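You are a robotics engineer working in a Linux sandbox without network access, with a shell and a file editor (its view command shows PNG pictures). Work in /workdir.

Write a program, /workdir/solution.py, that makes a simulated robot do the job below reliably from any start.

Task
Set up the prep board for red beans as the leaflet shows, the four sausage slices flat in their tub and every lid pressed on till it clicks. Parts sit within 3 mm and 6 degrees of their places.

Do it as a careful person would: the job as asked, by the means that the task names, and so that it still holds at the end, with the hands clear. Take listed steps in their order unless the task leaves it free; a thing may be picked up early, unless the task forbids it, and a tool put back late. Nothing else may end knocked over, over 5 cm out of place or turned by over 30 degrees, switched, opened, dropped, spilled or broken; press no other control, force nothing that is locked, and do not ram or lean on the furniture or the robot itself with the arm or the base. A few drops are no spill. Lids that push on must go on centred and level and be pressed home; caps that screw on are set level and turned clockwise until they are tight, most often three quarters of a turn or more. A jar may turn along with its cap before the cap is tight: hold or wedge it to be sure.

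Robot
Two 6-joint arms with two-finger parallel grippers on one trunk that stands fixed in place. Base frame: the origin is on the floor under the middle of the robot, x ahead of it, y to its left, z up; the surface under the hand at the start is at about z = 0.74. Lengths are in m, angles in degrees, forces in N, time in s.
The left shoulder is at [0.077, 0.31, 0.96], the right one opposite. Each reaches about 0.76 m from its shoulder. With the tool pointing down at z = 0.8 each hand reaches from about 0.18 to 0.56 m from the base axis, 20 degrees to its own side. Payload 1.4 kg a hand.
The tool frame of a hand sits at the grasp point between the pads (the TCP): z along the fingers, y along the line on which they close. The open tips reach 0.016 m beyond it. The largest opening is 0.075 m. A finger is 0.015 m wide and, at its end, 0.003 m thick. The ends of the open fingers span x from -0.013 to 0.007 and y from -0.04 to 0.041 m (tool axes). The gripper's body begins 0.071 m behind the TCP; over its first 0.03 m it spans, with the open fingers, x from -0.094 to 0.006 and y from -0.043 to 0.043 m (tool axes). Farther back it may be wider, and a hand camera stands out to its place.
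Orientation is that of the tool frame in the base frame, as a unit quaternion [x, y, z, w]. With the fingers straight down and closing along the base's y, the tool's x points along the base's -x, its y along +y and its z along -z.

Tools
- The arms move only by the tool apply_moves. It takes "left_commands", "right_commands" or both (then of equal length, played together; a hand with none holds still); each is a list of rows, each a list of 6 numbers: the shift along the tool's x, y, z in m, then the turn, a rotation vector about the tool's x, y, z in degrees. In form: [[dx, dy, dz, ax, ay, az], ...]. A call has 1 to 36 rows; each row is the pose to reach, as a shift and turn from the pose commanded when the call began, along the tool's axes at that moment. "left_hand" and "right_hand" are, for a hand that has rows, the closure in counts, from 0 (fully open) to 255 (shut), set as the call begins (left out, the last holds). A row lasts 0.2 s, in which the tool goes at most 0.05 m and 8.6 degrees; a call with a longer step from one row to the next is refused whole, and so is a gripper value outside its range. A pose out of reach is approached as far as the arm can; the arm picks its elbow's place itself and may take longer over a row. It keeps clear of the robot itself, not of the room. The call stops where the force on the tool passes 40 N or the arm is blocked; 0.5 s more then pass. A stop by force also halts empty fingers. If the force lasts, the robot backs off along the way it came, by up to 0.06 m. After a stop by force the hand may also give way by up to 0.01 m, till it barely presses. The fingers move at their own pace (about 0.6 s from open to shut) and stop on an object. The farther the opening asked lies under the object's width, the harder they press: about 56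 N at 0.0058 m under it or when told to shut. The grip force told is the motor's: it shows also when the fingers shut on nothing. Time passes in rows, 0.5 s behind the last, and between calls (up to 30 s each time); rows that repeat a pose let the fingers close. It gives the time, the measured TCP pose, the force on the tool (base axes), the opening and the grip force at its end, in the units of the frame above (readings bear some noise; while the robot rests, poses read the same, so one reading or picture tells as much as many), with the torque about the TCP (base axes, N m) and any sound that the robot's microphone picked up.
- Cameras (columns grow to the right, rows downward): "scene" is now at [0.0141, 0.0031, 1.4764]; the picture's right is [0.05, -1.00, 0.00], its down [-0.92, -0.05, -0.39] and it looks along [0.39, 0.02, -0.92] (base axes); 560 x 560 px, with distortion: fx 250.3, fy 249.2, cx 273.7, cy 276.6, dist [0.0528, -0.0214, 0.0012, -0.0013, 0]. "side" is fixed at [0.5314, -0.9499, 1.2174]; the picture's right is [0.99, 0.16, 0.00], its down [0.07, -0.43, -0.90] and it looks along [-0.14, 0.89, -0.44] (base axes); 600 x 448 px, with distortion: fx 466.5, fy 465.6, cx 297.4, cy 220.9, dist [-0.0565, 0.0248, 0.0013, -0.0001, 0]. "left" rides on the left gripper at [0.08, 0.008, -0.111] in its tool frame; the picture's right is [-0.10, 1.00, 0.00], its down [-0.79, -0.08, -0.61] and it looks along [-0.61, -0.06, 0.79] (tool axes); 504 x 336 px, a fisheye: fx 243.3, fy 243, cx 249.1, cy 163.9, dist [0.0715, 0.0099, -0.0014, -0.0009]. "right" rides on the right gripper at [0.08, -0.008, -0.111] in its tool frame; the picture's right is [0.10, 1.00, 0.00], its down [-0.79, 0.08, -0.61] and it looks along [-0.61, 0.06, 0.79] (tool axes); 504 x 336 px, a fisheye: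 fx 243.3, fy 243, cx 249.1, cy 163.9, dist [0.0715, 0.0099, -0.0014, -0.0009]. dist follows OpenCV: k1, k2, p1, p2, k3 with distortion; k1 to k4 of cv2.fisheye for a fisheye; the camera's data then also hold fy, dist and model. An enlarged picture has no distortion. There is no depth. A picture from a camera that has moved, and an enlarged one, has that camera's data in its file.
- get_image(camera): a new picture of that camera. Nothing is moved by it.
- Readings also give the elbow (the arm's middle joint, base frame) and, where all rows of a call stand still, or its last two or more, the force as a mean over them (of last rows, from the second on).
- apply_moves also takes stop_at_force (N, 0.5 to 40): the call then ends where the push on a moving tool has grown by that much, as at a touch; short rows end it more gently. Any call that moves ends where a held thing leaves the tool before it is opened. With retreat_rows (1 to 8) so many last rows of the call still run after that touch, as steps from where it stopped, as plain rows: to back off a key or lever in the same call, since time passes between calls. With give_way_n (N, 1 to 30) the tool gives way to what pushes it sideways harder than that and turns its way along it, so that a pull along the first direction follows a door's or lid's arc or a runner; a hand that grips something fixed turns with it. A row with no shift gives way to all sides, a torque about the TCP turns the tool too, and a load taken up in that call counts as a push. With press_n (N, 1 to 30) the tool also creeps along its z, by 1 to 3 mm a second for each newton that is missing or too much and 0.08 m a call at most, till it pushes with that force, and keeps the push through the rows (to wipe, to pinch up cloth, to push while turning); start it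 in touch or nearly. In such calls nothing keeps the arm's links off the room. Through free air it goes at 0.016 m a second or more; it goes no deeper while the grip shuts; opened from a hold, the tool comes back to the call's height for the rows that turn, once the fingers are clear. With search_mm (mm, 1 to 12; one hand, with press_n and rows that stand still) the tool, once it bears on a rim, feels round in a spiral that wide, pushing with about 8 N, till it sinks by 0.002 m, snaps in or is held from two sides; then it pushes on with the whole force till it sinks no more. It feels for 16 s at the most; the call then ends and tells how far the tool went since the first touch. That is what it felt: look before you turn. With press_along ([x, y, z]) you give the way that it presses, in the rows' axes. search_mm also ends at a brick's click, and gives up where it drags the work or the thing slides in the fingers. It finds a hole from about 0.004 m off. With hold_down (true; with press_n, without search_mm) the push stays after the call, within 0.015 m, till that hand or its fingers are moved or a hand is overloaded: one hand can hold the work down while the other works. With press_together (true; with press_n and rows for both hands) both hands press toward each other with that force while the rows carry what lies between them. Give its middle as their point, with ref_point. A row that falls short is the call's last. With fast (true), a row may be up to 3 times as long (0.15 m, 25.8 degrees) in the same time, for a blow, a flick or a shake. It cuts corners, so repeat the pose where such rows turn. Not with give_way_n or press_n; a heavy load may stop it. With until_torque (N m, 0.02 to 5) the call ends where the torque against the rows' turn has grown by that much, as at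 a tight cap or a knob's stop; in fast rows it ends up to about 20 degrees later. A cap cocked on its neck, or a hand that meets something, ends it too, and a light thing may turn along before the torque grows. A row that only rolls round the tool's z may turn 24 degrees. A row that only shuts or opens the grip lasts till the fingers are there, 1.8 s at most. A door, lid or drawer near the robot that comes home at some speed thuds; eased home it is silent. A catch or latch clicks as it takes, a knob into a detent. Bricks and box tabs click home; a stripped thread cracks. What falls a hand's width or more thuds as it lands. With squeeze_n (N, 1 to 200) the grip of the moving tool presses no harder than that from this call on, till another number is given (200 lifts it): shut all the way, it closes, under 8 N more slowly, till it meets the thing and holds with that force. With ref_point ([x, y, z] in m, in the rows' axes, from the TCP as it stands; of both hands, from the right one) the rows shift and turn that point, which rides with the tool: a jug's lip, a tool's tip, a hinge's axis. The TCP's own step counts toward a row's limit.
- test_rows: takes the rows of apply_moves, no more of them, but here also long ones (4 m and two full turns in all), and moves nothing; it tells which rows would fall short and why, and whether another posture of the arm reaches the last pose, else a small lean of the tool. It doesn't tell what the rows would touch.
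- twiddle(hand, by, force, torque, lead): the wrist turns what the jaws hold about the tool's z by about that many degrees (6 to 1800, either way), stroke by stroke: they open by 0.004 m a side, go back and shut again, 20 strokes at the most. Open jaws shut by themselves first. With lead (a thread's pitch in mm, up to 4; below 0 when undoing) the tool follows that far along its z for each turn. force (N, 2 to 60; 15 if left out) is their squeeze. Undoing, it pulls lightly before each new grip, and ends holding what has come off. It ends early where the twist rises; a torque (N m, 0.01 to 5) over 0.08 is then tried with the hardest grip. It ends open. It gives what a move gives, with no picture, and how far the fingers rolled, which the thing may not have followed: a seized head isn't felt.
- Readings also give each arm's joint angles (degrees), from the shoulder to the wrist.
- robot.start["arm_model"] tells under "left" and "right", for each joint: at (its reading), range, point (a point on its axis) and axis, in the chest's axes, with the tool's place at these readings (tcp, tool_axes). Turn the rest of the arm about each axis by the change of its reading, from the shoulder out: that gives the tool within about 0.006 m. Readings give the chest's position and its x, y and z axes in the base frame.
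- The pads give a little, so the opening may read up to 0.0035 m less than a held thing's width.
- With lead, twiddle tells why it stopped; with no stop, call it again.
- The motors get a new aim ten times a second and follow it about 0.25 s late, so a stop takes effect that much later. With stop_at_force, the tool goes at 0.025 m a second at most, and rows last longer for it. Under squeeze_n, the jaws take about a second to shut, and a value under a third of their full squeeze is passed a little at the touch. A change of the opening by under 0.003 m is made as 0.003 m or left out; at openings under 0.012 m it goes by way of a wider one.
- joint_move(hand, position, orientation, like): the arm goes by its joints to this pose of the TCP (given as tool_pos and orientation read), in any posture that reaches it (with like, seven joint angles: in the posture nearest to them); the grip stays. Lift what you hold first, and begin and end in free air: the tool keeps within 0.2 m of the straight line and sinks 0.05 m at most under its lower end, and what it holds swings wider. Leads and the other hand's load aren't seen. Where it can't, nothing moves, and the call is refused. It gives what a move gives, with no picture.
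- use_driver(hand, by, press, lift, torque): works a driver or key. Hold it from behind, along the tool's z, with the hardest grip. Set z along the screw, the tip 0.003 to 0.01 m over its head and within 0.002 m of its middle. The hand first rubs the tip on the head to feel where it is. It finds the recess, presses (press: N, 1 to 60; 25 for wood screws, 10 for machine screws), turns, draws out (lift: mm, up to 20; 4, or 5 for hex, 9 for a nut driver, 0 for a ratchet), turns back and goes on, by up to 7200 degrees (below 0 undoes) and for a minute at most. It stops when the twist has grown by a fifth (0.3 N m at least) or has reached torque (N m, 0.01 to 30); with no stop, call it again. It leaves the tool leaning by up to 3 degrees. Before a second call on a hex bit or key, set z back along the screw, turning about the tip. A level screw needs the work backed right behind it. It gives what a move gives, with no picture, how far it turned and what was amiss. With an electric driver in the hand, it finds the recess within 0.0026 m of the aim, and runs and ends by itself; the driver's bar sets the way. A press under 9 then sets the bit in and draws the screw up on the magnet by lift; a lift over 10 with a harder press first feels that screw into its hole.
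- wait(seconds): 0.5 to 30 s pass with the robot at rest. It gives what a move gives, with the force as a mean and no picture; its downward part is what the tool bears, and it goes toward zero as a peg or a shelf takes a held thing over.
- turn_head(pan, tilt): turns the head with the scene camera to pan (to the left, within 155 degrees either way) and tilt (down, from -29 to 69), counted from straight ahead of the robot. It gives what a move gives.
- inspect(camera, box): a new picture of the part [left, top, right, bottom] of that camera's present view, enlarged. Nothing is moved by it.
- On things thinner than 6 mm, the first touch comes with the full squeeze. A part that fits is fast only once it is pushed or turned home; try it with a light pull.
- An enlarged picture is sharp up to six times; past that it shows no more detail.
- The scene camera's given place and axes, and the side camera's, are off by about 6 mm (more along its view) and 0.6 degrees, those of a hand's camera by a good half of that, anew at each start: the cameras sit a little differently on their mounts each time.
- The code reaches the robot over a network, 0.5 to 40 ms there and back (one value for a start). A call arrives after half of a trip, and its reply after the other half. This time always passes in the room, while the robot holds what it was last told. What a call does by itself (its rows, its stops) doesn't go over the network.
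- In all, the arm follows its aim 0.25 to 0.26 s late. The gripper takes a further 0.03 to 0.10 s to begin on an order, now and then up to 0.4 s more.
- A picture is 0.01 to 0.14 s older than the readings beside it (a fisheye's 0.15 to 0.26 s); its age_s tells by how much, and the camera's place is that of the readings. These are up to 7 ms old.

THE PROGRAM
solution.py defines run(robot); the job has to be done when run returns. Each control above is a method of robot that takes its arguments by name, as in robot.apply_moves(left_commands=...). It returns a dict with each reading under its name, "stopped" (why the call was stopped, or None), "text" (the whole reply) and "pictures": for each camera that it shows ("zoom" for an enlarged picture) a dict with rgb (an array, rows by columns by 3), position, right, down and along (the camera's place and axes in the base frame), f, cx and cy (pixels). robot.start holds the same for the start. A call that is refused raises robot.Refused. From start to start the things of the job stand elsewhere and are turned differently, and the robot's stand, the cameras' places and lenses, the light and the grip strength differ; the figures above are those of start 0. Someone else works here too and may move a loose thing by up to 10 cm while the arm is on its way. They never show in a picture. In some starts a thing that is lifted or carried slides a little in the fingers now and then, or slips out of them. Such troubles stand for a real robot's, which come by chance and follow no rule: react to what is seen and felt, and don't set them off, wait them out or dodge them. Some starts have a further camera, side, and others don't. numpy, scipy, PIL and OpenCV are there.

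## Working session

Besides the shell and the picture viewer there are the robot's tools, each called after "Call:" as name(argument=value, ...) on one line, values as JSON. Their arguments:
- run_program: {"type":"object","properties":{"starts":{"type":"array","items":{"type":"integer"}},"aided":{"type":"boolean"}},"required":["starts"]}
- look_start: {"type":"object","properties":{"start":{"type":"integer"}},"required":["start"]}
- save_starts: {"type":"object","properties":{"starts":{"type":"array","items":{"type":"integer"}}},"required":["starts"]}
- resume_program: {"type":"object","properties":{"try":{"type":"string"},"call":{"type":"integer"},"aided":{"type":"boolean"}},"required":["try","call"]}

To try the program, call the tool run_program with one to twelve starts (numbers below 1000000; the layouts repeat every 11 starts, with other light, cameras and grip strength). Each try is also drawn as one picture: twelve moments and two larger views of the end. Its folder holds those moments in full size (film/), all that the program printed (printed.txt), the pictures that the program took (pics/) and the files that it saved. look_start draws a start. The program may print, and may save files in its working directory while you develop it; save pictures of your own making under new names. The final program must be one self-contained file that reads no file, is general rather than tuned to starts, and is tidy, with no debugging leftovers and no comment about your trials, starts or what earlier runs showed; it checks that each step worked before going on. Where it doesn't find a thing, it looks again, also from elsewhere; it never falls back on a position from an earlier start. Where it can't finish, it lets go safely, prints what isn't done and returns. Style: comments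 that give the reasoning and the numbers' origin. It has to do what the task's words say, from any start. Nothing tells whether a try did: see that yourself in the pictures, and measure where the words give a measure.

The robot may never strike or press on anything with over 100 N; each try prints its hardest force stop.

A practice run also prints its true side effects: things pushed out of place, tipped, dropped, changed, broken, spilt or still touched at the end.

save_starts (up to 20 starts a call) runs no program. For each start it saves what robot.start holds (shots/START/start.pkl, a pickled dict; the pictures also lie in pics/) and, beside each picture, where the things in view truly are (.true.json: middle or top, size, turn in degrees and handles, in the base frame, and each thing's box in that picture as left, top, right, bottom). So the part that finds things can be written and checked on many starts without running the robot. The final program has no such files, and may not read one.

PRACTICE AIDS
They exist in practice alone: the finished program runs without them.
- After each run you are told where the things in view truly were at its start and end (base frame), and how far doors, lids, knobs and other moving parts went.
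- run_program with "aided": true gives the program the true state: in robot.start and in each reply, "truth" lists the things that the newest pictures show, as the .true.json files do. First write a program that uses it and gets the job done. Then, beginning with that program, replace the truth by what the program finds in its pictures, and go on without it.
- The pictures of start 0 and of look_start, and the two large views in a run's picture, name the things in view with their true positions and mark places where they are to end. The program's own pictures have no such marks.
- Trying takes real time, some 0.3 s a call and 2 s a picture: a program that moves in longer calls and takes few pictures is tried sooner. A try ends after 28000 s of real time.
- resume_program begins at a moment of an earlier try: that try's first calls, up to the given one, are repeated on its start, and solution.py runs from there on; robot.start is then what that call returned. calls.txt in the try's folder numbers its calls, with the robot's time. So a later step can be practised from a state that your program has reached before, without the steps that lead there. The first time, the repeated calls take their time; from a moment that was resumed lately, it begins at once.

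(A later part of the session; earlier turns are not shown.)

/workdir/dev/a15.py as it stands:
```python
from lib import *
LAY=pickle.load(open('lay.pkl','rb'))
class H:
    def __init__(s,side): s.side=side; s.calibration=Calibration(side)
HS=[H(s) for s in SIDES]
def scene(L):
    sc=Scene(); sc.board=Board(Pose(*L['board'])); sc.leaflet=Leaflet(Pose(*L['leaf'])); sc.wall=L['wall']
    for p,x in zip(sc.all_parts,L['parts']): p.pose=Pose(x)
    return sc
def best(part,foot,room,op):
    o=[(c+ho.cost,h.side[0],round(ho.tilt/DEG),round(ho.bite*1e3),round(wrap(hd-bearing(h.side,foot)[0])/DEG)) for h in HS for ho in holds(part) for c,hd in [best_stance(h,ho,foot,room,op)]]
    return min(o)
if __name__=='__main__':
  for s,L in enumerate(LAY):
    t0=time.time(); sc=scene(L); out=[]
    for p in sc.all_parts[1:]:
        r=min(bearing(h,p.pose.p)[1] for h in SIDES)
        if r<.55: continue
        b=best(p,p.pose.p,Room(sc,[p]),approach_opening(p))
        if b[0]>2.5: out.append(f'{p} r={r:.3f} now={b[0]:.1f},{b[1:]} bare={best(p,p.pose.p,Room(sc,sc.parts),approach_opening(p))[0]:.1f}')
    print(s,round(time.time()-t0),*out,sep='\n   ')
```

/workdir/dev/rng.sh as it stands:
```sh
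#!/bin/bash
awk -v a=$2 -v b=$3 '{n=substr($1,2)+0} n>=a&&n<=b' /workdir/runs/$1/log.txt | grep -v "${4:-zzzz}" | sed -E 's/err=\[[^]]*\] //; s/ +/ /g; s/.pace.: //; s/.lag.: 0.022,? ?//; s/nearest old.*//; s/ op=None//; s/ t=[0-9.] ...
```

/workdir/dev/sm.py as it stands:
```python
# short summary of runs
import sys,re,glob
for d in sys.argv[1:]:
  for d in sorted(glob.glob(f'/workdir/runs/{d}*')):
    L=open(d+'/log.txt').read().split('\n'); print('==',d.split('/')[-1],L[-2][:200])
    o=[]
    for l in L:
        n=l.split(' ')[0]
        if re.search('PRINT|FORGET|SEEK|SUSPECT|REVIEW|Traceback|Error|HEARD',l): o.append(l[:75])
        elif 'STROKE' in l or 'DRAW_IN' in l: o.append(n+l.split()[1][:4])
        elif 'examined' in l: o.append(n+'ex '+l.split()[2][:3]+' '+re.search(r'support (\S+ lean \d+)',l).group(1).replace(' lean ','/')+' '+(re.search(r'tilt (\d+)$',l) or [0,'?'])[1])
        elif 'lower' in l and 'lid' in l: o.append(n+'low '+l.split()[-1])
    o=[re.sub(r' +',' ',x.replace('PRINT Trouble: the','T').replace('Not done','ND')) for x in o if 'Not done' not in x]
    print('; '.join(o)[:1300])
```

Call:
run_program(starts=[68,69,70,71,72,73,74,75,76,77,78], aided=true)

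```text
start 68: the program ran to its end; ended at 1181 s after 566 calls; force stops 0; side effects: none; picture: runs/040_start68/film.png
truly, at the start (base frame, m): prep board middle [0.431, -0.012, 0.751], turned -176.0 degrees; celery tub middle [0.343, 0.364, 0.77], turned 56.0 degrees; pepper tub middle [0.366, 0.14, 0.77], turned -16.0 degrees; onion tub middle [0.707, 0.389, 0.77], turned -75.0 degrees; sausage tub middle [0.49, 0.407, 0.77], turned -149.0 degrees; cajun seasoning jar middle [0.476, 0.198, 0.768], turned -157.0 degrees; black pepper jar middle [0.76, 0.238, 0.768], turned -154.0 degrees; bouillon jar middle [0.668, 0.069, 0.768], turned -45.0 degrees; thyme jar middle [0.639, 0.278, 0.768], turned -116.0 degrees; thick sausage slice middle [0.516, -0.517, 0.746], turned 40.0 degrees; thick sausage slice middle [0.664, -0.119, 0.746], turned 72.0 degrees; thick sausage slice middle [0.617, -0.29, 0.746], turned 154.0 degrees; thick sausage slice middle [0.304, -0.309, 0.746], turned 83.0 degrees; tub lid middle [0.563, -0.445, 0.747], turned 89.0 degrees; tub lid middle [0.735, -0.446, 0.747], turned -49.0 degrees; tub lid middle [0.393, -0.471, 0.747], turned 68.0 degrees
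truly, at the end (base frame, m): prep board middle [0.431, -0.012, 0.751], turned -176.0 degrees; celery tub middle [0.553, -0.046, 0.778], turned -43.0 degrees; pepper tub middle [0.474, -0.051, 0.778], turned -55.0 degrees; onion tub middle [0.395, -0.057, 0.778], turned -134.0 degrees; sausage tub middle [0.314, -0.061, 0.778], turned -169.0 degrees; cajun seasoning jar middle [0.547, 0.032, 0.776], turned -176.0 degrees; black pepper jar middle [0.468, 0.026, 0.776], turned -177.0 degrees; bouillon jar middle [0.389, 0.022, 0.776], turned -178.0 degrees; thyme jar middle [0.309, 0.017, 0.776], turned -172.0 degrees; thick sausage slice middle [0.313, -0.061, 0.758], turned 90.0 degrees; thick sausage slice middle [0.314, -0.061, 0.783], turned 105.0 degrees; thick sausage slice middle [0.314, -0.063, 0.796], turned -165.0 degrees; thick sausage slice middle [0.315, -0.062, 0.771], turned 63.0 degrees; tub lid middle [0.553, -0.046, 0.807], turned 129.0 degrees; tub lid middle [0.474, -0.051, 0.807], turned -9.0 degrees; tub lid middle [0.395, -0.057, 0.807], turned 109.0 degrees

start 69: the program ran to its end; ended at 1074 s after 504 calls; force stops 0; side effects: none; picture: runs/040_start69/film.png
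truly, at the start (base frame, m): prep board middle [0.449, -0.002, 0.751], turned 6.0 degrees; celery tub middle [0.694, 0.233, 0.77], turned 101.0 degrees; pepper tub middle [0.363, 0.323, 0.77], turned 133.0 degrees; onion tub middle [0.664, 0.383, 0.77], turned 155.0 degrees; sausage tub middle [0.462, 0.158, 0.77], turned -29.0 degrees; cajun seasoning jar middle [0.511, 0.308, 0.768], turned 41.0 degrees; black pepper jar middle [0.692, 0.145, 0.768], turned -93.0 degrees; bouillon jar middle [0.459, 0.495, 0.768], turned -171.0 degrees; thyme jar middle [0.364, 0.194, 0.768], turned 41.0 degrees; thick sausage slice middle [0.553, -0.261, 0.75], turned -85.0 degrees; thick sausage slice middle [0.585, -0.352, 0.746], turned -8.0 degrees; thick sausage slice middle [0.39, -0.283, 0.746], turned -80.0 degrees; thick sausage slice middle [0.673, -0.024, 0.746], turned -40.0 degrees; tub lid middle [0.674, -0.238, 0.747], turned 115.0 degrees; tub lid middle [0.751, -0.393, 0.747], turned 78.0 degrees; tub lid middle [0.444, -0.392, 0.747], turned 35.0 degrees
truly, at the end (base frame, m): prep board middle [0.449, -0.002, 0.751], turned 6.0 degrees; celery tub middle [0.325, 0.028, 0.778], turned 61.0 degrees; pepper tub middle [0.406, 0.036, 0.778], turned 123.0 degrees; onion tub middle [0.484, 0.045, 0.778], turned 135.0 degrees; sausage tub middle [0.564, 0.052, 0.778], turned -30.0 degrees; cajun seasoning jar middle [0.334, -0.05, 0.776], turned 9.0 degrees; black pepper jar middle [0.413, -0.042, 0.776], turned 6.0 degrees; bouillon jar middle [0.492, -0.033, 0.776], turned 8.0 degrees; thyme jar middle [0.571, -0.025, 0.776], turned 5.0 degrees; thick sausage slice middle [0.565, 0.051, 0.771], turned -55.0 degrees; thick sausage slice middle [0.565,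 0.05, 0.796], turned 51.0 degrees; thick sausage slice middle [0.565, 0.053, 0.758], turned -90.0 degrees; thick sausage slice middle [0.566, 0.052, 0.783], turned -40.0 degrees; tub lid middle [0.325, 0.028, 0.807], turned 155.0 degrees; tub lid middle [0.406, 0.036, 0.807], turned 117.0 degrees; tub lid middle [0.484, 0.045, 0.807], turned 55.0 degrees

start 70: the program ran to its end; ended at 1240 s after 563 calls; force stops 0; side effects: none; picture: runs/040_start70/film.png
truly, at the start (base frame, m): prep board middle [0.457, -0.002, 0.751], turned -6.0 degrees; celery tub middle [0.506, 0.371, 0.77], turned -66.0 degrees; pepper tub middle [0.375, 0.213, 0.77], turned 59.0 degrees; onion tub middle [0.615, 0.158, 0.77], turned -8.0 degrees; sausage tub middle [0.724, 0.371, 0.77], turned -94.0 degrees; cajun seasoning jar middle [0.527, 0.173, 0.768], turned -42.0 degrees; black pepper jar middle [0.512, 0.477, 0.768], turned 97.0 degrees; bouillon jar middle [0.292, 0.267, 0.768], turned -121.0 degrees; thyme jar middle [0.642, 0.364, 0.768], turned -57.0 degrees; thick sausage slice middle [0.464, -0.4, 0.746], turned 6.0 degrees; thick sausage slice middle [0.647, -0.153, 0.746], turned -140.0 degrees; thick sausage slice middle [0.384, -0.144, 0.746], turned 126.0 degrees; thick sausage slice middle [0.536, -0.244, 0.75], turned 87.0 degrees; tub lid middle [0.282, -0.265, 0.747], turned -134.0 degrees; tub lid middle [0.676, -0.396, 0.747], turned -102.0 degrees; tub lid middle [0.734, -0.506, 0.747], turned 86.0 degrees
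truly, at the end (base frame, m): prep board middle [0.457, -0.002, 0.751], turned -6.0 degrees; celery tub middle [0.341, 0.051, 0.778], turned -76.0 degrees; pepper tub middle [0.421, 0.045, 0.778], turned 62.0 degrees; onion tub middle [0.502, 0.037, 0.778], turned -28.0 degrees; sausage tub middle [0.581, 0.029, 0.778], turned -104.0 degrees; cajun seasoning jar middle [0.333, -0.026, 0.776], turned -5.0 degrees; black pepper jar middle [0.414, -0.033, 0.776], turned -6.0 degrees; bouillon jar middle [0.492, -0.041, 0.776], turned -4.0 degrees; thyme jar middle [0.573, -0.05, 0.776], turned -7.0 degrees; thick sausage slice middle [0.58, 0.028, 0.783], turned 56.0 degrees; thick sausage slice middle [0.582, 0.028, 0.758], turned -150.0 degrees; thick sausage slice middle [0.582, 0.028, 0.771], turned 156.0 degrees; thick sausage slice middle [0.58, 0.03, 0.796], turned 117.0 degrees; tub lid middle [0.341, 0.051, 0.807], turned 166.0 degrees; tub lid middle [0.421, 0.045, 0.807], turned -84.0 degrees; tub lid middle [0.502, 0.037, 0.807], turned 126.0 degrees

start 71: the program ran to its end; ended at 1235 s after 591 calls; force stops 0; side effects: none; picture: runs/040_start71/film.png
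truly, at the start (base frame, m): prep board middle [0.453, 0.022, 0.751], turned 37.0 degrees; celery tub middle [0.663, 0.318, 0.77], turned 38.0 degrees; pepper tub middle [0.561, 0.249, 0.77], turned -141.0 degrees; onion tub middle [0.538, 0.357, 0.77], turned -160.0 degrees; sausage tub middle [0.472, 0.273, 0.77], turned -167.0 degrees; cajun seasoning jar middle [0.398, 0.339, 0.768], turned 22.0 degrees; black pepper jar middle [0.446, 0.475, 0.768], turned 69.0 degrees; bouillon jar middle [0.742, 0.253, 0.768], turned 134.0 degrees; thyme jar middle [0.368, 0.256, 0.768], turned -134.0 degrees; thick sausage slice middle [0.613, -0.198, 0.746], turned 172.0 degrees; thick sausage slice middle [0.519, -0.42, 0.746], turned -109.0 degrees; thick sausage slice middle [0.51, -0.263, 0.751], turned 134.0 degrees; thick sausage slice middle [0.299, -0.291, 0.746], turned 102.0 degrees; tub lid middle [0.692, -0.366, 0.747], turned -21.0 degrees; tub lid middle [0.528, -0.546, 0.747], turned 9.0 degrees; tub lid middle [0.419, -0.481, 0.747], turned 50.0 degrees
truly, at the end (base frame, m): prep board middle [0.453, 0.022, 0.751], turned 37.0 degrees; celery tub middle [0.332, -0.015, 0.778], turned -12.0 degrees; pepper tub middle [0.396, 0.032, 0.778], turned 119.0 degrees; onion tub middle [0.46, 0.079, 0.778], turned 140.0 degrees; sausage tub middle [0.523, 0.127, 0.778], turned -167.0 degrees; cajun seasoning jar middle [0.377, -0.079, 0.776], turned 37.0 degrees; black pepper jar middle [0.441, -0.03, 0.776], turned 36.0 degrees; bouillon jar middle [0.505, 0.018, 0.776], turned 38.0 degrees; thyme jar middle [0.569, 0.065, 0.776], turned 37.0 degrees; thick sausage slice middle [0.524, 0.127, 0.783], turned -138.0 degrees; thick sausage slice middle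 [0.523, 0.128, 0.758], turned 41.0 degrees; thick sausage slice middle [0.523, 0.128, 0.796], turned -166.0 degrees; thick sausage slice middle [0.523, 0.124, 0.771], turned 154.0 degrees; tub lid middle [0.332, -0.015, 0.807], turned 26.0 degrees; tub lid middle [0.396, 0.032, 0.807], turned 77.0 degrees; tub lid middle [0.46, 0.079, 0.807], turned 120.0 degrees

start 72: the program ran to its end; ended at 1098 s after 530 calls; force stops 0; side effects: none; picture: runs/040_start72/film.png
truly, at the start (base frame, m): prep board middle [0.516, -0.118, 0.751], turned -89.0 degrees; celery tub middle [0.595, 0.295, 0.77], turned -165.0 degrees; pepper tub middle [0.412, 0.343, 0.77], turned -20.0 degrees; onion tub middle [0.505, 0.123, 0.77], turned -128.0 degrees; sausage tub middle [0.367, 0.144, 0.77], turned 83.0 degrees; cajun seasoning jar middle [0.682, 0.12, 0.768], turned 19.0 degrees; black pepper jar middle [0.727, 0.255, 0.768], turned 12.0 degrees; bouillon jar middle [0.64, -0.052, 0.768], turned 109.0 degrees; thyme jar middle [0.356, 0.034, 0.768], turned -19.0 degrees; thick sausage slice middle [0.364, -0.515, 0.746], turned 147.0 degrees; thick sausage slice middle [0.314, -0.176, 0.746], turned -150.0 degrees; thick sausage slice middle [0.601, -0.327, 0.746], turned -169.0 degrees; thick sausage slice middle [0.255, -0.303, 0.746], turned -113.0 degrees; tub lid middle [0.332, -0.254, 0.747], turned 10.0 degrees; tub lid middle [0.613, -0.468, 0.747], turned 44.0 degrees; tub lid middle [0.482, -0.523, 0.747], turned 89.0 degrees
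truly, at the end (base frame, m): prep board middle [0.516, -0.118, 0.751], turned -89.0 degrees; celery tub middle [0.557, 0.004, 0.778], turned 145.0 degrees; pepper tub middle [0.559, -0.077, 0.778], turned -70.0 degrees; onion tub middle [0.559, -0.156, 0.778], turned -128.0 degrees; sausage tub middle [0.561, -0.237, 0.778], turned 32.0 degrees; cajun seasoning jar middle [0.478, 0.003, 0.776], turned -89.0 degrees; black pepper jar middle [0.479, -0.079, 0.776], turned -90.0 degrees; bouillon jar middle [0.481, -0.157, 0.776], turned -90.0 degrees; thyme jar middle [0.481, -0.238, 0.776], turned -89.0 degrees; thick sausage slice middle [0.56, -0.237, 0.758], turned 177.0 degrees; thick sausage slice middle [0.559, -0.238, 0.796], turned 150.0 degrees; thick sausage slice middle [0.561, -0.236, 0.771], turned -119.0 degrees; thick sausage slice middle [0.561, -0.235, 0.783], turned 67.0 degrees; tub lid middle [0.557, 0.004, 0.807], turned -10.0 degrees; tub lid middle [0.559, -0.077, 0.807], turned 134.0 degrees; tub lid middle [0.559, -0.156, 0.807], turned 179.0 degrees

start 73: the program ran to its end; ended at 951 s after 467 calls; force stops 0; side effects: none; picture: runs/040_start73/film.png
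truly, at the start (base frame, m): prep board middle [0.438, 0.044, 0.751], turned -172.0 degrees; celery tub middle [0.696, 0.233, 0.77], turned -139.0 degrees; pepper tub middle [0.4, 0.33, 0.77], turned 59.0 degrees; onion tub middle [0.563, -0.146, 0.77], turned 4.0 degrees; sausage tub middle [0.634, 0.423, 0.77], turned -8.0 degrees; cajun seasoning jar middle [0.382, 0.194, 0.768], turned 164.0 degrees; black pepper jar middle [0.615, 0.208, 0.768], turned 22.0 degrees; bouillon jar middle [0.565, 0.351, 0.768], turned 18.0 degrees; thyme jar middle [0.531, 0.21, 0.768], turned -24.0 degrees; thick sausage slice middle [0.523, -0.488, 0.746], turned 78.0 degrees; thick sausage slice middle [0.29, -0.276, 0.746], turned -121.0 degrees; thick sausage slice middle [0.442, -0.305, 0.75], turned -135.0 degrees; thick sausage slice middle [0.431, -0.125, 0.746], turned 170.0 degrees; tub lid middle [0.644, -0.267, 0.747], turned -14.0 degrees; tub lid middle [0.751, -0.373, 0.747], turned -35.0 degrees; tub lid middle [0.387, -0.481, 0.747], turned 43.0 degrees
truly, at the end (base frame, m): prep board middle [0.438, 0.044, 0.751], turned -172.0 degrees; celery tub middle [0.563, 0.019, 0.778], turned -158.0 degrees; pepper tub middle [0.483, 0.008, 0.778], turned 49.0 degrees; onion tub middle [0.404, -0.003, 0.778], turned 15.0 degrees; sausage tub middle [0.324, -0.013, 0.778], turned -68.0 degrees; cajun seasoning jar middle [0.551, 0.095, 0.776], turned -171.0 degrees; black pepper jar middle [0.473, 0.085, 0.776], turned -173.0 degrees; bouillon jar middle [0.394, 0.075, 0.776], turned -175.0 degrees; thyme jar middle [0.315, 0.064, 0.776], turned -173.0 degrees; thick sausage slice middle [0.323, -0.015, 0.758], turned 139.0 degrees; thick sausage slice middle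 [0.321, -0.014, 0.771], turned -161.0 degrees; thick sausage slice middle [0.324, -0.014, 0.796], turned -85.0 degrees; thick sausage slice middle [0.323, -0.015, 0.783], turned 180.0 degrees; tub lid middle [0.563, 0.019, 0.807], turned 16.0 degrees; tub lid middle [0.483, 0.008, 0.807], turned 4.0 degrees; tub lid middle [0.404, -0.003, 0.807], turned 83.0 degrees

start 74: the program ran to its end; ended at 1194 s after 565 calls; force stops 0; side effects: none; picture: runs/040_start74/film.png
truly, at the start (base frame, m): prep board middle [0.448, 0.09, 0.751], turned 175.0 degrees; celery tub middle [0.784, 0.444, 0.77], turned -166.0 degrees; pepper tub middle [0.677, 0.241, 0.77], turned 61.0 degrees; onion tub middle [0.392, 0.373, 0.77], turned 46.0 degrees; sausage tub middle [0.458, 0.511, 0.77], turned -140.0 degrees; cajun seasoning jar middle [0.643, 0.602, 0.768], turned 180.0 degrees; black pepper jar middle [0.468, 0.242, 0.768], turned 80.0 degrees; bouillon jar middle [0.396, 0.593, 0.768], turned -67.0 degrees; thyme jar middle [0.667, 0.096, 0.768], turned -63.0 degrees; thick sausage slice middle [0.562, -0.411, 0.746], turned 172.0 degrees; thick sausage slice middle [0.536, -0.166, 0.75], turned 131.0 degrees; thick sausage slice middle [0.667, 0.026, 0.746], turned 44.0 degrees; thick sausage slice middle [0.417, -0.253, 0.746], turned 114.0 degrees; tub lid middle [0.707, -0.073, 0.747], turned 36.0 degrees; tub lid middle [0.687, -0.379, 0.747], turned -133.0 degrees; tub lid middle [0.531, -0.308, 0.747], turned 60.0 degrees
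truly, at the end (base frame, m): prep board middle [0.448, 0.09, 0.751], turned 175.0 degrees; celery tub middle [0.565, 0.038, 0.778], turned -144.0 degrees; pepper tub middle [0.484, 0.045, 0.778], turned 40.0 degrees; onion tub middle [0.405, 0.052, 0.778], turned 36.0 degrees; sausage tub middle [0.325, 0.06, 0.778], turned -152.0 degrees; cajun seasoning jar middle [0.57, 0.116, 0.776], turned 176.0 degrees; black pepper jar middle [0.491, 0.122, 0.776], turned 175.0 degrees; bouillon jar middle [0.411, 0.13, 0.776], turned 175.0 degrees; thyme jar middle [0.331, 0.137, 0.776], turned 174.0 degrees; thick sausage slice middle [0.325, 0.06, 0.758], turned -138.0 degrees; thick sausage slice middle [0.326, 0.06, 0.796], turned 162.0 degrees; thick sausage slice middle [0.327, 0.062, 0.771], turned 64.0 degrees; thick sausage slice middle [0.326, 0.059, 0.783], turned 104.0 degrees; tub lid middle [0.565, 0.038, 0.807], turned 25.0 degrees; tub lid middle [0.484, 0.045, 0.807], turned -112.0 degrees; tub lid middle [0.405, 0.052, 0.807], turned 60.0 degrees

start 75: the program ran to its end; ended at 1318 s after 609 calls; force stops 0; side effects: none; picture: runs/040_start75/film.png
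truly, at the start (base frame, m): prep board middle [0.514, -0.135, 0.751], turned -94.0 degrees; celery tub middle [0.582, 0.08, 0.77], turned 179.0 degrees; pepper tub middle [0.521, 0.341, 0.77], turned -35.0 degrees; onion tub middle [0.353, 0.129, 0.77], turned -142.0 degrees; sausage tub middle [0.469, 0.117, 0.77], turned 102.0 degrees; cajun seasoning jar middle [0.32, 0.236, 0.768], turned 97.0 degrees; black pepper jar middle [0.558, 0.16, 0.768], turned -146.0 degrees; bouillon jar middle [0.667, 0.222, 0.768], turned -5.0 degrees; thyme jar middle [0.508, 0.254, 0.768], turned -37.0 degrees; thick sausage slice middle [0.747, -0.425, 0.746], turned -60.0 degrees; thick sausage slice middle [0.332, -0.344, 0.746], turned 25.0 degrees; thick sausage slice middle [0.435, -0.531, 0.746], turned 90.0 degrees; thick sausage slice middle [0.358, -0.003, 0.746], turned -89.0 degrees; tub lid middle [0.611, -0.369, 0.747], turned -88.0 degrees; tub lid middle [0.497, -0.652, 0.747], turned 45.0 degrees; tub lid middle [0.608, -0.65, 0.747], turned 83.0 degrees
truly, at the end (base frame, m): prep board middle [0.514, -0.135, 0.751], turned -94.0 degrees; celery tub middle [0.565, -0.018, 0.778], turned -171.0 degrees; pepper tub middle [0.559, -0.099, 0.778], turned -135.0 degrees; onion tub middle [0.553, -0.178, 0.778], turned -152.0 degrees; sausage tub middle [0.547, -0.258, 0.778], turned 102.0 degrees; cajun seasoning jar middle [0.486, -0.014, 0.776], turned -95.0 degrees; black pepper jar middle [0.48, -0.093, 0.776], turned -94.0 degrees; bouillon jar middle [0.476, -0.172, 0.776], turned -95.0 degrees; thyme jar middle [0.47, -0.254, 0.776], turned -93.0 degrees; thick sausage slice middle [0.545, -0.255, 0.758], turned -49.0 degrees; thick sausage slice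 middle [0.544, -0.258, 0.783], turned -6.0 degrees; thick sausage slice middle [0.547, -0.259, 0.771], turned 110.0 degrees; thick sausage slice middle [0.548, -0.257, 0.796], turned -148.0 degrees; tub lid middle [0.565, -0.018, 0.807], turned -29.0 degrees; tub lid middle [0.559, -0.099, 0.807], turned 136.0 degrees; tub lid middle [0.553, -0.178, 0.807], turned 173.0 degrees

start 76: the program ran to its end; ended at 1055 s after 502 calls; force stops 0; side effects: none; picture: runs/040_start76/film.png
truly, at the start (base frame, m): prep board middle [0.509, 0.085, 0.751], turned -88.0 degrees; celery tub middle [0.7, 0.426, 0.77], turned 104.0 degrees; pepper tub middle [0.361, 0.311, 0.77], turned -113.0 degrees; onion tub middle [0.65, 0.196, 0.77], turned -100.0 degrees; sausage tub middle [0.593, 0.529, 0.77], turned -93.0 degrees; cajun seasoning jar middle [0.726, 0.521, 0.768], turned -44.0 degrees; black pepper jar middle [0.499, 0.333, 0.768], turned 87.0 degrees; bouillon jar middle [0.606, 0.375, 0.768], turned -6.0 degrees; thyme jar middle [0.494, 0.497, 0.768], turned 91.0 degrees; thick sausage slice middle [0.496, -0.301, 0.746], turned 7.0 degrees; thick sausage slice middle [0.366, 0.076, 0.746], turned -150.0 degrees; thick sausage slice middle [0.419, -0.144, 0.746], turned -47.0 degrees; thick sausage slice middle [0.294, 0.109, 0.746], turned -83.0 degrees; tub lid middle [0.657, -0.123, 0.747], turned 29.0 degrees; tub lid middle [0.642, -0.389, 0.747], turned -145.0 degrees; tub lid middle [0.38, -0.378, 0.747], turned -17.0 degrees
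truly, at the end (base frame, m): prep board middle [0.509, 0.085, 0.751], turned -88.0 degrees; celery tub middle [0.547, 0.207, 0.778], turned 54.0 degrees; pepper tub middle [0.55, 0.127, 0.778], turned -123.0 degrees; onion tub middle [0.553, 0.047, 0.778], turned -150.0 degrees; sausage tub middle [0.556, -0.033, 0.778], turned -103.0 degrees; cajun seasoning jar middle [0.47, 0.203, 0.776], turned -88.0 degrees; black pepper jar middle [0.473, 0.124, 0.776], turned -87.0 degrees; bouillon jar middle [0.476, 0.044, 0.776], turned -86.0 degrees; thyme jar middle [0.478, -0.035, 0.776], turned -89.0 degrees; thick sausage slice middle [0.555, -0.033, 0.758], turned 107.0 degrees; thick sausage slice middle [0.555, -0.034, 0.796], turned -151.0 degrees; thick sausage slice middle [0.557, -0.033, 0.783], turned 3.0 degrees; thick sausage slice middle [0.557, -0.032, 0.771], turned -103.0 degrees; tub lid middle [0.547, 0.207, 0.807], turned 48.0 degrees; tub lid middle [0.55, 0.127, 0.807], turned -85.0 degrees; tub lid middle [0.553, 0.047, 0.807], turned 73.0 degrees

start 77: the program ran to its end; ended at 1144 s after 537 calls; force stops 0; side effects: none; picture: runs/040_start77/film.png
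truly, at the start (base frame, m): prep board middle [0.515, 0.129, 0.751], turned -91.0 degrees; celery tub middle [0.547, 0.467, 0.77], turned -88.0 degrees; pepper tub middle [0.704, 0.359, 0.77], turned -99.0 degrees; onion tub middle [0.661, 0.087, 0.77], turned 171.0 degrees; sausage tub middle [0.665, 0.484, 0.77], turned 124.0 degrees; cajun seasoning jar middle [0.539, 0.342, 0.768], turned 148.0 degrees; black pepper jar middle [0.362, 0.289, 0.768], turned -154.0 degrees; bouillon jar middle [0.407, 0.439, 0.768], turned 152.0 degrees; thyme jar middle [0.666, 0.206, 0.768], turned 4.0 degrees; thick sausage slice middle [0.356, -0.288, 0.746], turned 159.0 degrees; thick sausage slice middle [0.357, 0.043, 0.746], turned 145.0 degrees; thick sausage slice middle [0.657, -0.032, 0.746], turned -80.0 degrees; thick sausage slice middle [0.357, -0.211, 0.746], turned -132.0 degrees; tub lid middle [0.604, -0.127, 0.747], turned -92.0 degrees; tub lid middle [0.633, -0.434, 0.747], turned 105.0 degrees; tub lid middle [0.452, -0.359, 0.747], turned -108.0 degrees
truly, at the end (base frame, m): prep board middle [0.515, 0.129, 0.751], turned -91.0 degrees; celery tub middle [0.56, 0.249, 0.778], turned -68.0 degrees; pepper tub middle [0.557, 0.169, 0.778], turned -138.0 degrees; onion tub middle [0.556, 0.089, 0.778], turned 142.0 degrees; sausage tub middle [0.555, 0.009, 0.778], turned 66.0 degrees; cajun seasoning jar middle [0.481, 0.25, 0.776], turned -91.0 degrees; black pepper jar middle [0.478, 0.17, 0.776], turned -91.0 degrees; bouillon jar middle [0.477, 0.091, 0.776], turned -91.0 degrees; thyme jar middle [0.477, 0.01, 0.776], turned -91.0 degrees; thick sausage slice middle [0.55, 0.01, 0.771], turned -169.0 degrees; thick sausage slice middle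 [0.553, 0.01, 0.783], turned 136.0 degrees; thick sausage slice middle [0.554, 0.009, 0.796], turned -78.0 degrees; thick sausage slice middle [0.553, 0.008, 0.758], turned -111.0 degrees; tub lid middle [0.56, 0.249, 0.807], turned 58.0 degrees; tub lid middle [0.557, 0.169, 0.807], turned 176.0 degrees; tub lid middle [0.556, 0.089, 0.807], turned -67.0 degrees

start 78: the program ran to its end; ended at 1177 s after 549 calls; force stops 0; side effects: none; picture: runs/040_start78/film.png
truly, at the start (base frame, m): prep board middle [0.567, 0.129, 0.751], turned -90.0 degrees; celery tub middle [0.423, 0.383, 0.77], turned 139.0 degrees; pepper tub middle [0.387, 0.503, 0.77], turned 14.0 degrees; onion tub middle [0.686, 0.367, 0.77], turned -16.0 degrees; sausage tub middle [0.373, 0.243, 0.77], turned 48.0 degrees; cajun seasoning jar middle [0.47, 0.537, 0.768], turned 66.0 degrees; black pepper jar middle [0.503, 0.392, 0.768], turned 152.0 degrees; bouillon jar middle [0.5, 0.46, 0.768], turned -15.0 degrees; thyme jar middle [0.688, 0.041, 0.768], turned -123.0 degrees; thick sausage slice middle [0.337, 0.139, 0.746], turned 9.0 degrees; thick sausage slice middle [0.694, 0.161, 0.746], turned 26.0 degrees; thick sausage slice middle [0.356, -0.111, 0.746], turned 60.0 degrees; thick sausage slice middle [0.429, -0.405, 0.746], turned 142.0 degrees; tub lid middle [0.675, -0.1, 0.747], turned 106.0 degrees; tub lid middle [0.685, -0.248, 0.747], turned -145.0 degrees; tub lid middle [0.791, -0.362, 0.747], turned 68.0 degrees
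truly, at the end (base frame, m): prep board middle [0.567, 0.129, 0.751], turned -90.0 degrees; celery tub middle [0.609, 0.249, 0.778], turned 129.0 degrees; pepper tub middle [0.61, 0.168, 0.778], turned -46.0 degrees; onion tub middle [0.61, 0.089, 0.778], turned -86.0 degrees; sausage tub middle [0.61, 0.01, 0.778], turned 58.0 degrees; cajun seasoning jar middle [0.532, 0.25, 0.776], turned -90.0 degrees; black pepper jar middle [0.531, 0.168, 0.776], turned -89.0 degrees; bouillon jar middle [0.531, 0.09, 0.776], turned -93.0 degrees; thyme jar middle [0.53, 0.009, 0.776], turned -93.0 degrees; thick sausage slice middle [0.612, 0.009, 0.758], turned 48.0 degrees; thick sausage slice middle [0.612, 0.011, 0.796], turned 5.0 degrees; thick sausage slice middle [0.61, 0.012, 0.783], turned 69.0 degrees; thick sausage slice middle [0.611, 0.012, 0.771], turned -168.0 degrees; tub lid middle [0.609, 0.249, 0.807], turned -174.0 degrees; tub lid middle [0.61, 0.168, 0.807], turned -116.0 degrees; tub lid middle [0.61, 0.089, 0.807], turned 108.0 degrees
```

```bash
cd /workdir/dev; python3 sm.py 040
```

```text
== 040_start68 [566] END []
[27]DRAW; [32]STRO; [41]DRAW; [45]STRO; [54]DRAW; [58]STRO; [249]ex sau 0.78/0 0; [273]low -1.2; [277]ex yel 0.8/1 0; [300] held green lid 0.12 SUSPECT [-4.5, -0.1, -1.3, 0.1, -0.1, -0.1] cha; [309]low -0.3; [314]ex gre 0.67/1 0; [344]low -0.0; [348]ex whi 0.8/0 0; [372]low 2.2; [376]ex red 0.63/0 0; [441] T black jar is not where it was.; [446] REVIEW doubts ['black jar']; [446] FORGET black jar [ 0.3394 -0.2002 0.74 ] False; [447] FORGET black jar [ 0.3996 -0.162 0.74 ] False
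== 040_start69 [504] END []
[27]DRAW; [32]STRO; [207]ex sau 0.7/0 0; [233]low 0.3; [237]ex red 0.63/0 0; [267]low -0.1; [272]ex whi 0.78/1 0; [297]low 1.0; [302]ex gre 0.61/0 0; [329]low -0.6; [333]ex yel 0.72/1 0
== 040_start70 [563] END []
[27]DRAW; [32]STRO; [41]DRAW; [45]STRO; [54]DRAW; [58]STRO; [67]DRAW; [71]STRO; [147] held yellow tub 0.66 SUSPECT [0.7, -0.5, -2.1, 0.2, -0.2, -0.0] cha; [159] REVIEW doubts ['orange jar']; [159] FORGET orange jar [0.5331 0.1747 0.74 ] False; [246]ex sau 0.78/0 0; [270]low 2.8; [274]ex red 0.65/0 0; [299]low -0.2; [303]ex whi 0.72/0 0; [326]low -1.4; [330]ex gre 0.54/11 0; [333]STRO; [339]ex gre 0.56/1 0; [341]STRO; [375]low -1.2; [379]ex yel 0.59/1 0; [515] held black jar 0.63 SUSPECT [-0.2, 0.4, 2.3, -0.0, 5.3, 0.0] change
== 040_start71 [591] END []
[261]ex sau 0.86/0 0; [288]low 0.2; [294]ex red 0.59/0 0; [330]low -1.4; [336]ex whi 0.76/0 0; [365]low 1.6; [369]ex gre 0.59/0 0; [405]low 0.8; [409]ex yel 0.72/0 0
== 040_start72 [530] END []
[209]ex sau 0.7/0 0; [234]low 1.7; [238]ex yel 0.85/1 0; [268]low 1.2; [272]ex gre 0.57/1 0; [298]low -1.7; [302]ex whi 0.85/1 0; [325]low -2.1; [329]ex red 0.67/0 0; [513] held brown jar 0.53 SUSPECT [3.9, -0.5, -2.6, 0.0, 6.0, -0.0] chang
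== 040_start73 [467] END []
[27]DRAW; [33]STRO; [132] REVIEW doubts ['brown jar']; [132] FORGET brown jar [0.5218 0.2131 0.74 ] False; [205]ex sau 0.8/0 0; [225]low -1.1; [229]ex yel 0.72/0 0; [255]low -0.9; [260]ex gre 0.59/1 0; [285]low -0.8; [289]ex whi 0.81/0 0; [318]low -2.0; [322]ex red 0.5/0 0
== 040_start74 [565] END []
[27]DRAW; [32]STRO; [41]DRAW; [45]STRO; [54]DRAW; [58]STRO; [97] T fingers did not close on the sausage slice.; [104] REVIEW doubts ['sausage slice']; [104] FORGET sausage slice [0.6718 0.0181 0.74 ] False; [105] FORGET sausage slice [ 0.7123 -0.016 0.74 ] False; [107]DRAW; [111]STRO; [120] REVIEW doubts ['yellow lid']; [120] FORGET yellow lid [ 0.6879 -0.0874 0.74 ] False; [120]DRAW; [124]STRO; [226] held sausage slice 0.25 SUSPECT [-2.3, -0.1, -3.5, 0.0, -0.1, -0.0]; [274]ex sau 0.86/0 0; [295]low -1.4; [299]ex yel 0.76/0 0; [327]low -0.3; [332]ex gre 0.65/1 0; [360]low -0.7; [364]ex whi 0.76/0 0; [394]low -1.4; [398]ex red 0.65/0 0
== 040_start75 [609] END []
[27]DRAW; [33]STRO; [42]DRAW; [47]STRO; [56]DRAW; [60]STRO; [69]DRAW; [73]STRO; [82]DRAW; [86]STRO; [95]DRAW; [99]STRO; [108]DRAW; [112]STRO; [121]DRAW; [125]STRO; [324]ex sau 0.83/0 0; [347]low -1.1; [351]ex yel 0.8/0 0; [379]low -1.8; [383]ex gre 0.59/1 0; [406]low -0.4; [410]ex whi 0.89/0 0; [435]low -0.1; [440]ex red 0.72/0 0
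== 040_start76 [502] END []
[34] T red tub is not where it was.; [39] REVIEW doubts ['red tub']; [39] FORGET red tub [0.5855 0.5309 0.74 ] False; [40] FORGET red tub [0.5232 0.4599 0.74 ] False; [203]ex sau 0.67/0 0; [227]low -0.9; [231]ex red 0.69/1 0; [262]low -1.1; [268]ex whi 0.81/0 0; [291]low -0.0; [311]low 0.4; [315]ex gre 0.56/0 0; [337]low -1.4; [357]low 0.4; [361]ex yel 0.69/1 0
== 040_start77 [537] END []
[147] T sausage slice is not where it was.; [153] REVIEW doubts ['sausage slice']; [153] FORGET sausage slice [ 0.3533 -0.2877 0.74 ] False; [154] FORGET sausage slice [ 0.3276 -0.2089 0.74 ] False; [230]ex sau 0.74/0 0; [252]low 0.8; [256]ex red 0.63/0 0; [278]low -1.2; [298]low -0.9; [302]ex whi 0.81/1 0; [325]low -2.3; [345]low -1.0; [349]ex gre 0.65/1 0; [371]low -1.9; [398]low 1.1; [402]ex yel 0.61/0 0; [532] REVIEW doubts ['green lid', 'red lid']; [534]ex gre 0.56/0 0; [536]ex red 0.59/0 0
== 040_start78 [549] END []
[27]DRAW; [32]STRO; [42] FORGET white lid [ 0.6994 -0.3332 0.7701] False; [241]ex sau 0.76/0 0; [285]low -0.1; [289]ex red 0.74/1 0; [318]low -0.6; [324]ex whi 0.83/0 0; [348]low -1.2; [371]low -1.4; [375]ex gre 0.65/1 0; [401]low -1.1; [421]low 0.4; [425]ex yel 0.74/1 0
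```

```bash
cd /workdir/dev; ./rng.sh 040_start78 24 62 "send" 150 | head -30; ls ../runs/040_start78/film | tail -4; grep -c snap ../runs/040_*/log.txt | sed 's/.*040_//; s/.log.txt//' | tr '\n' ' '
```

```text
[24] view (0.91, 1005) corr [-0.5, -1.6, 0.7, 0.0, 0.3, -0.1] {}
[26] fingers True [-1.4, 0.2, 9.2, 0.3, -0.2, -0.0]
[27] view (0.94, 816) corr [-0.7, 2.3, 1.6, -0.0, -0.1, -0.0] {}
[27] DRAW_IN white lid [ 0.7969 -0.3498 0.74 ] right [-0.0848 0.0057 0. ]
[30] view (0.8, 57) corr [1.0, 1.7, 2.7, 0.1, -0.1, 0.1] {'white lid': 0.94}
[30] target white lid | est-true [1.3, -2.6, -0.0] tilt 0
[32] STROKE 5.4
[33] TRUE new place tub lid [0.796, -0.363, 0.747] tilt 0 
[34] TRUE new place tub lid [0.713, -0.356, 0.747] tilt 0 
[41] SURVEY 17 missing []
[41] INSPECT white lid [ 0.6929 -0.3308 0.7701] 90
[42] FORGET white lid [ 0.6994 -0.3332 0.7701] False
[43] view (1.0, 83) corr [-0.1, 1.3, 0.9, 0.0, 0.2, 0.1] {}
[44] view (0.94, 51) corr [0.1, -0.1, 0.5, 0.0, 0.2, 0.0] {}
[44] made out True (0.06, 0.03)
[44] INSPECTED white lid [ 0.7183 -0.3495 0.747 ] lean 0 dir 179 | est-true [0.8, -4.6, -0.0] tilt 0
[44] TAKE red tub Hold left tilt 38 bite 2 rel -31 at [0.3737 0.2498 0.74 ] r=0.318 cost 0.8
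[47] view (0.83, 1048) corr [-0.5, 0.8, 2.9, -0.2, -0.1, 0.1] {'red tub': 0.92}
[47] target red tub | est-true [-0.3, -0.6, -0.0] tilt 0
[49] view (0.88, 888) corr [0.8, 0.1, -0.7, -0.0, 0.0, 0.0] {'red tub': 0.8}
[49] target red tub | est-true [-0.0, -0.7, -0.0] tilt 0
[53] SEAT red tub Hold left tilt 38 bite 2 rel -3 at [0.6118 0.0181 0.748 ] r=0.620 cost 1.8
[54] TRUE new place sausage tub [0.371, 0.242, 0.86] tilt 0 
[55] TRUE new place sausage tub [0.586, 0.046, 0.862] tilt 0 
[56] TRUE new place sausage tub [0.607, 0.01, 0.862] tilt 0 
[57] view (0.95, 317) corr [-2.8, 1.4, 0.5, 0.2, -0.1, -0.0] {}
[57] held red tub 0.97 change [-0.0, -0.3, 1.1, -0.2, 0.9, 0.1] lean 0.6 foot [0.609 0.0191 0.833 ] | est-true [-0.5, -0.2, 1.0] tilt 0
[58] TRUE new place sausage tub [0.607, 0.009, 0.804] tilt 0 
[59] view (0.91, 255) corr [1.3, -0.7, -1.1, -0.1, 0.1, -0.2] {}
[59] held red tub 0.86 change [0.1, 0.3, -0.7, -0.0, -0.2, 0.0] lean 0.2 foot [0.6105 0.0174 0.7733] | est-true [0.9, -0.7, -0.7] tilt 0
08_784s.png
09_925s.png
10_1068s.png
11_1177s.png
start68:4 start69:4 start70:4 start71:4 start72:4 start73:4 start74:4 start75:4 start76:4 start77:4 start78:4 
```

View /workdir/runs/040_start78/film.png

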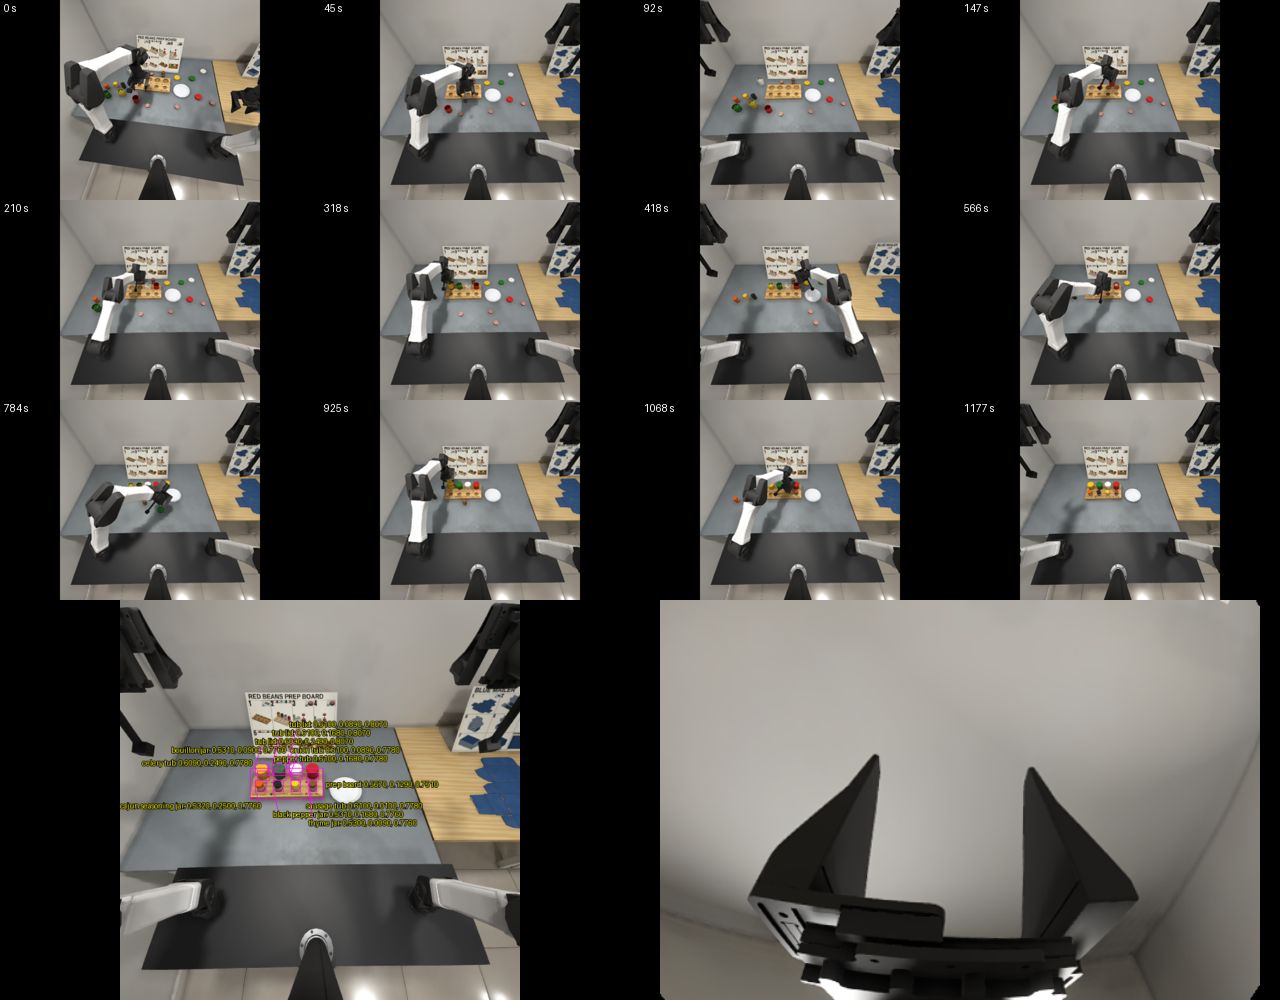

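```bash
cd /workdir/dev; cat k1.py; python3 -m pyflakes --version; ls
```

```text
# kinematic dry run of the whole job's planning
from a15 import *
import random
EPS=[0]
class R:
    class Refused(Exception): pass
class KH(H):
    held=None; load=np.zeros((0,3))
class KJ(Job):
    def __init__(s,sc,rng):
        s.robot=R; s.scene=sc; s.hands=[KH(d) for d in SIDES]; s.out=None; s.stance=None; s.L=[]; s.n=0; s.worst=[]; s.looks=s.nj=0
        for p in sc.jars: p.truelabel=rng.uniform(0,6.28)
        for h in s.hands:
            h.calibration.state[:6]=rng.normal(0,1.5*DEG,6)*[.5,0,0,0,1,1]+EPS[0]*DEG*np.array([0,.25,0,.75,0,0]); h.calibration.state[10:13]=np.array([.003,0,.0013])*EPS[0]; h.pose=parked(h.side)
        s.moves,s.mends,s.drags,s.rescues,s.presses=(collections.Counter() for _ in range(5))
    def travel(s,h,goal,opening=None):
        if s.out not in (None,h): s.park()
        s.out=h
        if not plan_route(h,goal,Room(s.scene,[h.held])): raise Trouble(f'no route {h.side} {goal.p}')
        h.pose=goal
    def first_survey(s): pass
    def calibrate(s,h): pass
    def survey(s): s.park()
    def free_hand(s):
        if s.out and s.out.held: s.out.held=None; s.out.load=np.zeros((0,3))
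    def confirm(s,p): return True
    def note(s,tag,st,part):
        c=st.cost/(2 if st.for_good else 1)
        if c>2.9: s.L.append(f'{tag} {part} c{c:.1f} t{round(st.hold.tilt/DEG)}')
    def look(s,h,t,*a):
        if t is not None and t.kind=='jar':
            s.looks+=1; eye=direction(t.pose.local(h.pose.world(camera_mount(h.side).p))); a=np.arange(360)*DEG
            seen=abs(wrap(a-eye))<48*DEG; t.label[seen]=np.where(abs(wrap(a-t.truelabel))<71.5*DEG,1,-1)[seen]
    def take(s,st):
        part=st.hold.part; h=st.hand; s.stance=st; s.travel(h,st.hold.grasp(st.heading)); h.in_hand=h.pose.inverse()@part.pose; s.look(h,part); s.nj+=part.kind=='jar'; s.n+=1; s.note('take',st,part)
        h.held=part; h.load=Part(part.kind,part.colour,h.pose.inverse()@part.pose).hull()
    def set_down(s,st):
        h=st.hand; p=h.held; s.travel(h,st.tool(st.spot)); s.note('put',st,p); p.pose=h.pose@h.in_hand; h.held=None; h.load=np.zeros((0,3))
    seat=fill_in=put_on=set_down
    def press_home(s,lid):
        room=Room(s.scene,[lid,s.scene.host(lid)]+s.scene.slices)
        if not by_cost(Stance(h,Hold(lid,t,0,0),lid.pose.p,room,-2*lid.radius) for h in s.hands for t in TILTS if t>0): raise Trouble('press')
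        s.scene.clicked.append(lid)
    def draw_in(s,d,p):
        s.drags[p]+=1; s.travel(d.hand,d.tool(p.pose.p,p.height)); p.pose=p.pose.shifted(d.pull*.85); s.L.append(f'drag {p}')
import lib
def dry(sc,seed):
    j=KJ(sc,np.random.default_rng(seed)); T=[]
    lib.print=lambda m:T.append(m[9:70])
    t0=time.time(); j.work(); del lib.print
    return f"n{j.n} nj{j.nj} looks{(j.looks-j.nj)//2} {[round(sc.label_turn(p,p.pose.R)/DEG) for p in sc.jars]} resc{sum(j.rescues.values())} {time.time()-t0:.0f}s {j.L} {collections.Counter(T) or ''} LEFT {[str(p) for p in sc.all_parts[1:] if not sc.is_done(p)]}"
if __name__=='__main__':
    for seed in map(int,sys.argv[1:]):
        EPS[0]=seed
        for s,L in list(enumerate(LAY))[int(__import__('os').environ.get('A',0))::2]: print(s,seed,dry(scene(L),abs(seed)*100+s),flush=True)
a.out
a1.py
a10.py
a11.py
a12.py
a13.py
a14.py
a15.py
a16.py
a17.py
a18.py
a19.py
a2.py
a20.py
a21.py
a22.py
a23.py
a24.py
a25.py
a26.py
a27.py
a28.py
a3.py
a4.py
a5.py
a6.py
a7.py
a8.py
a9.py
b.out
b1.py
b2.py
b3.py
b4.pkl
b4.py
b5.py
b6.py
b7.py
base0.py
c.out
c1.py
c2.py
c3.py
c4.py
cal3.pkl
d.out
ds.sh
e1.py
e2.py
e3.py
e4.py
e5.py
e6.py
e7.py
ed.py
ex.pkl
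f1.py
f1a.out
f1b.out
fs.sh
held.pkl
hooks.py
k0.out
k1.out
k1.py
k7.txt
km4.txt
l1.py
l2.py
l3.py
l4.py
l5.py
l6.py
l7.py
l8.py
lay.pkl
lay0.pkl
lib.py
mk.sh
mont.py
o0.txt
o1.txt
rect.npy
rep.py
rng.sh
sm.py
t1.out
t1.py
t2.py
t3.pkl
t3.py
x0.py
x1.py
x10.py
x11.py
x12.py
x2.py
x3.py
x4.py
x5.py
x6.py
x7.py
x8.py
x9.py
python3.13: No module named pyflakes
```

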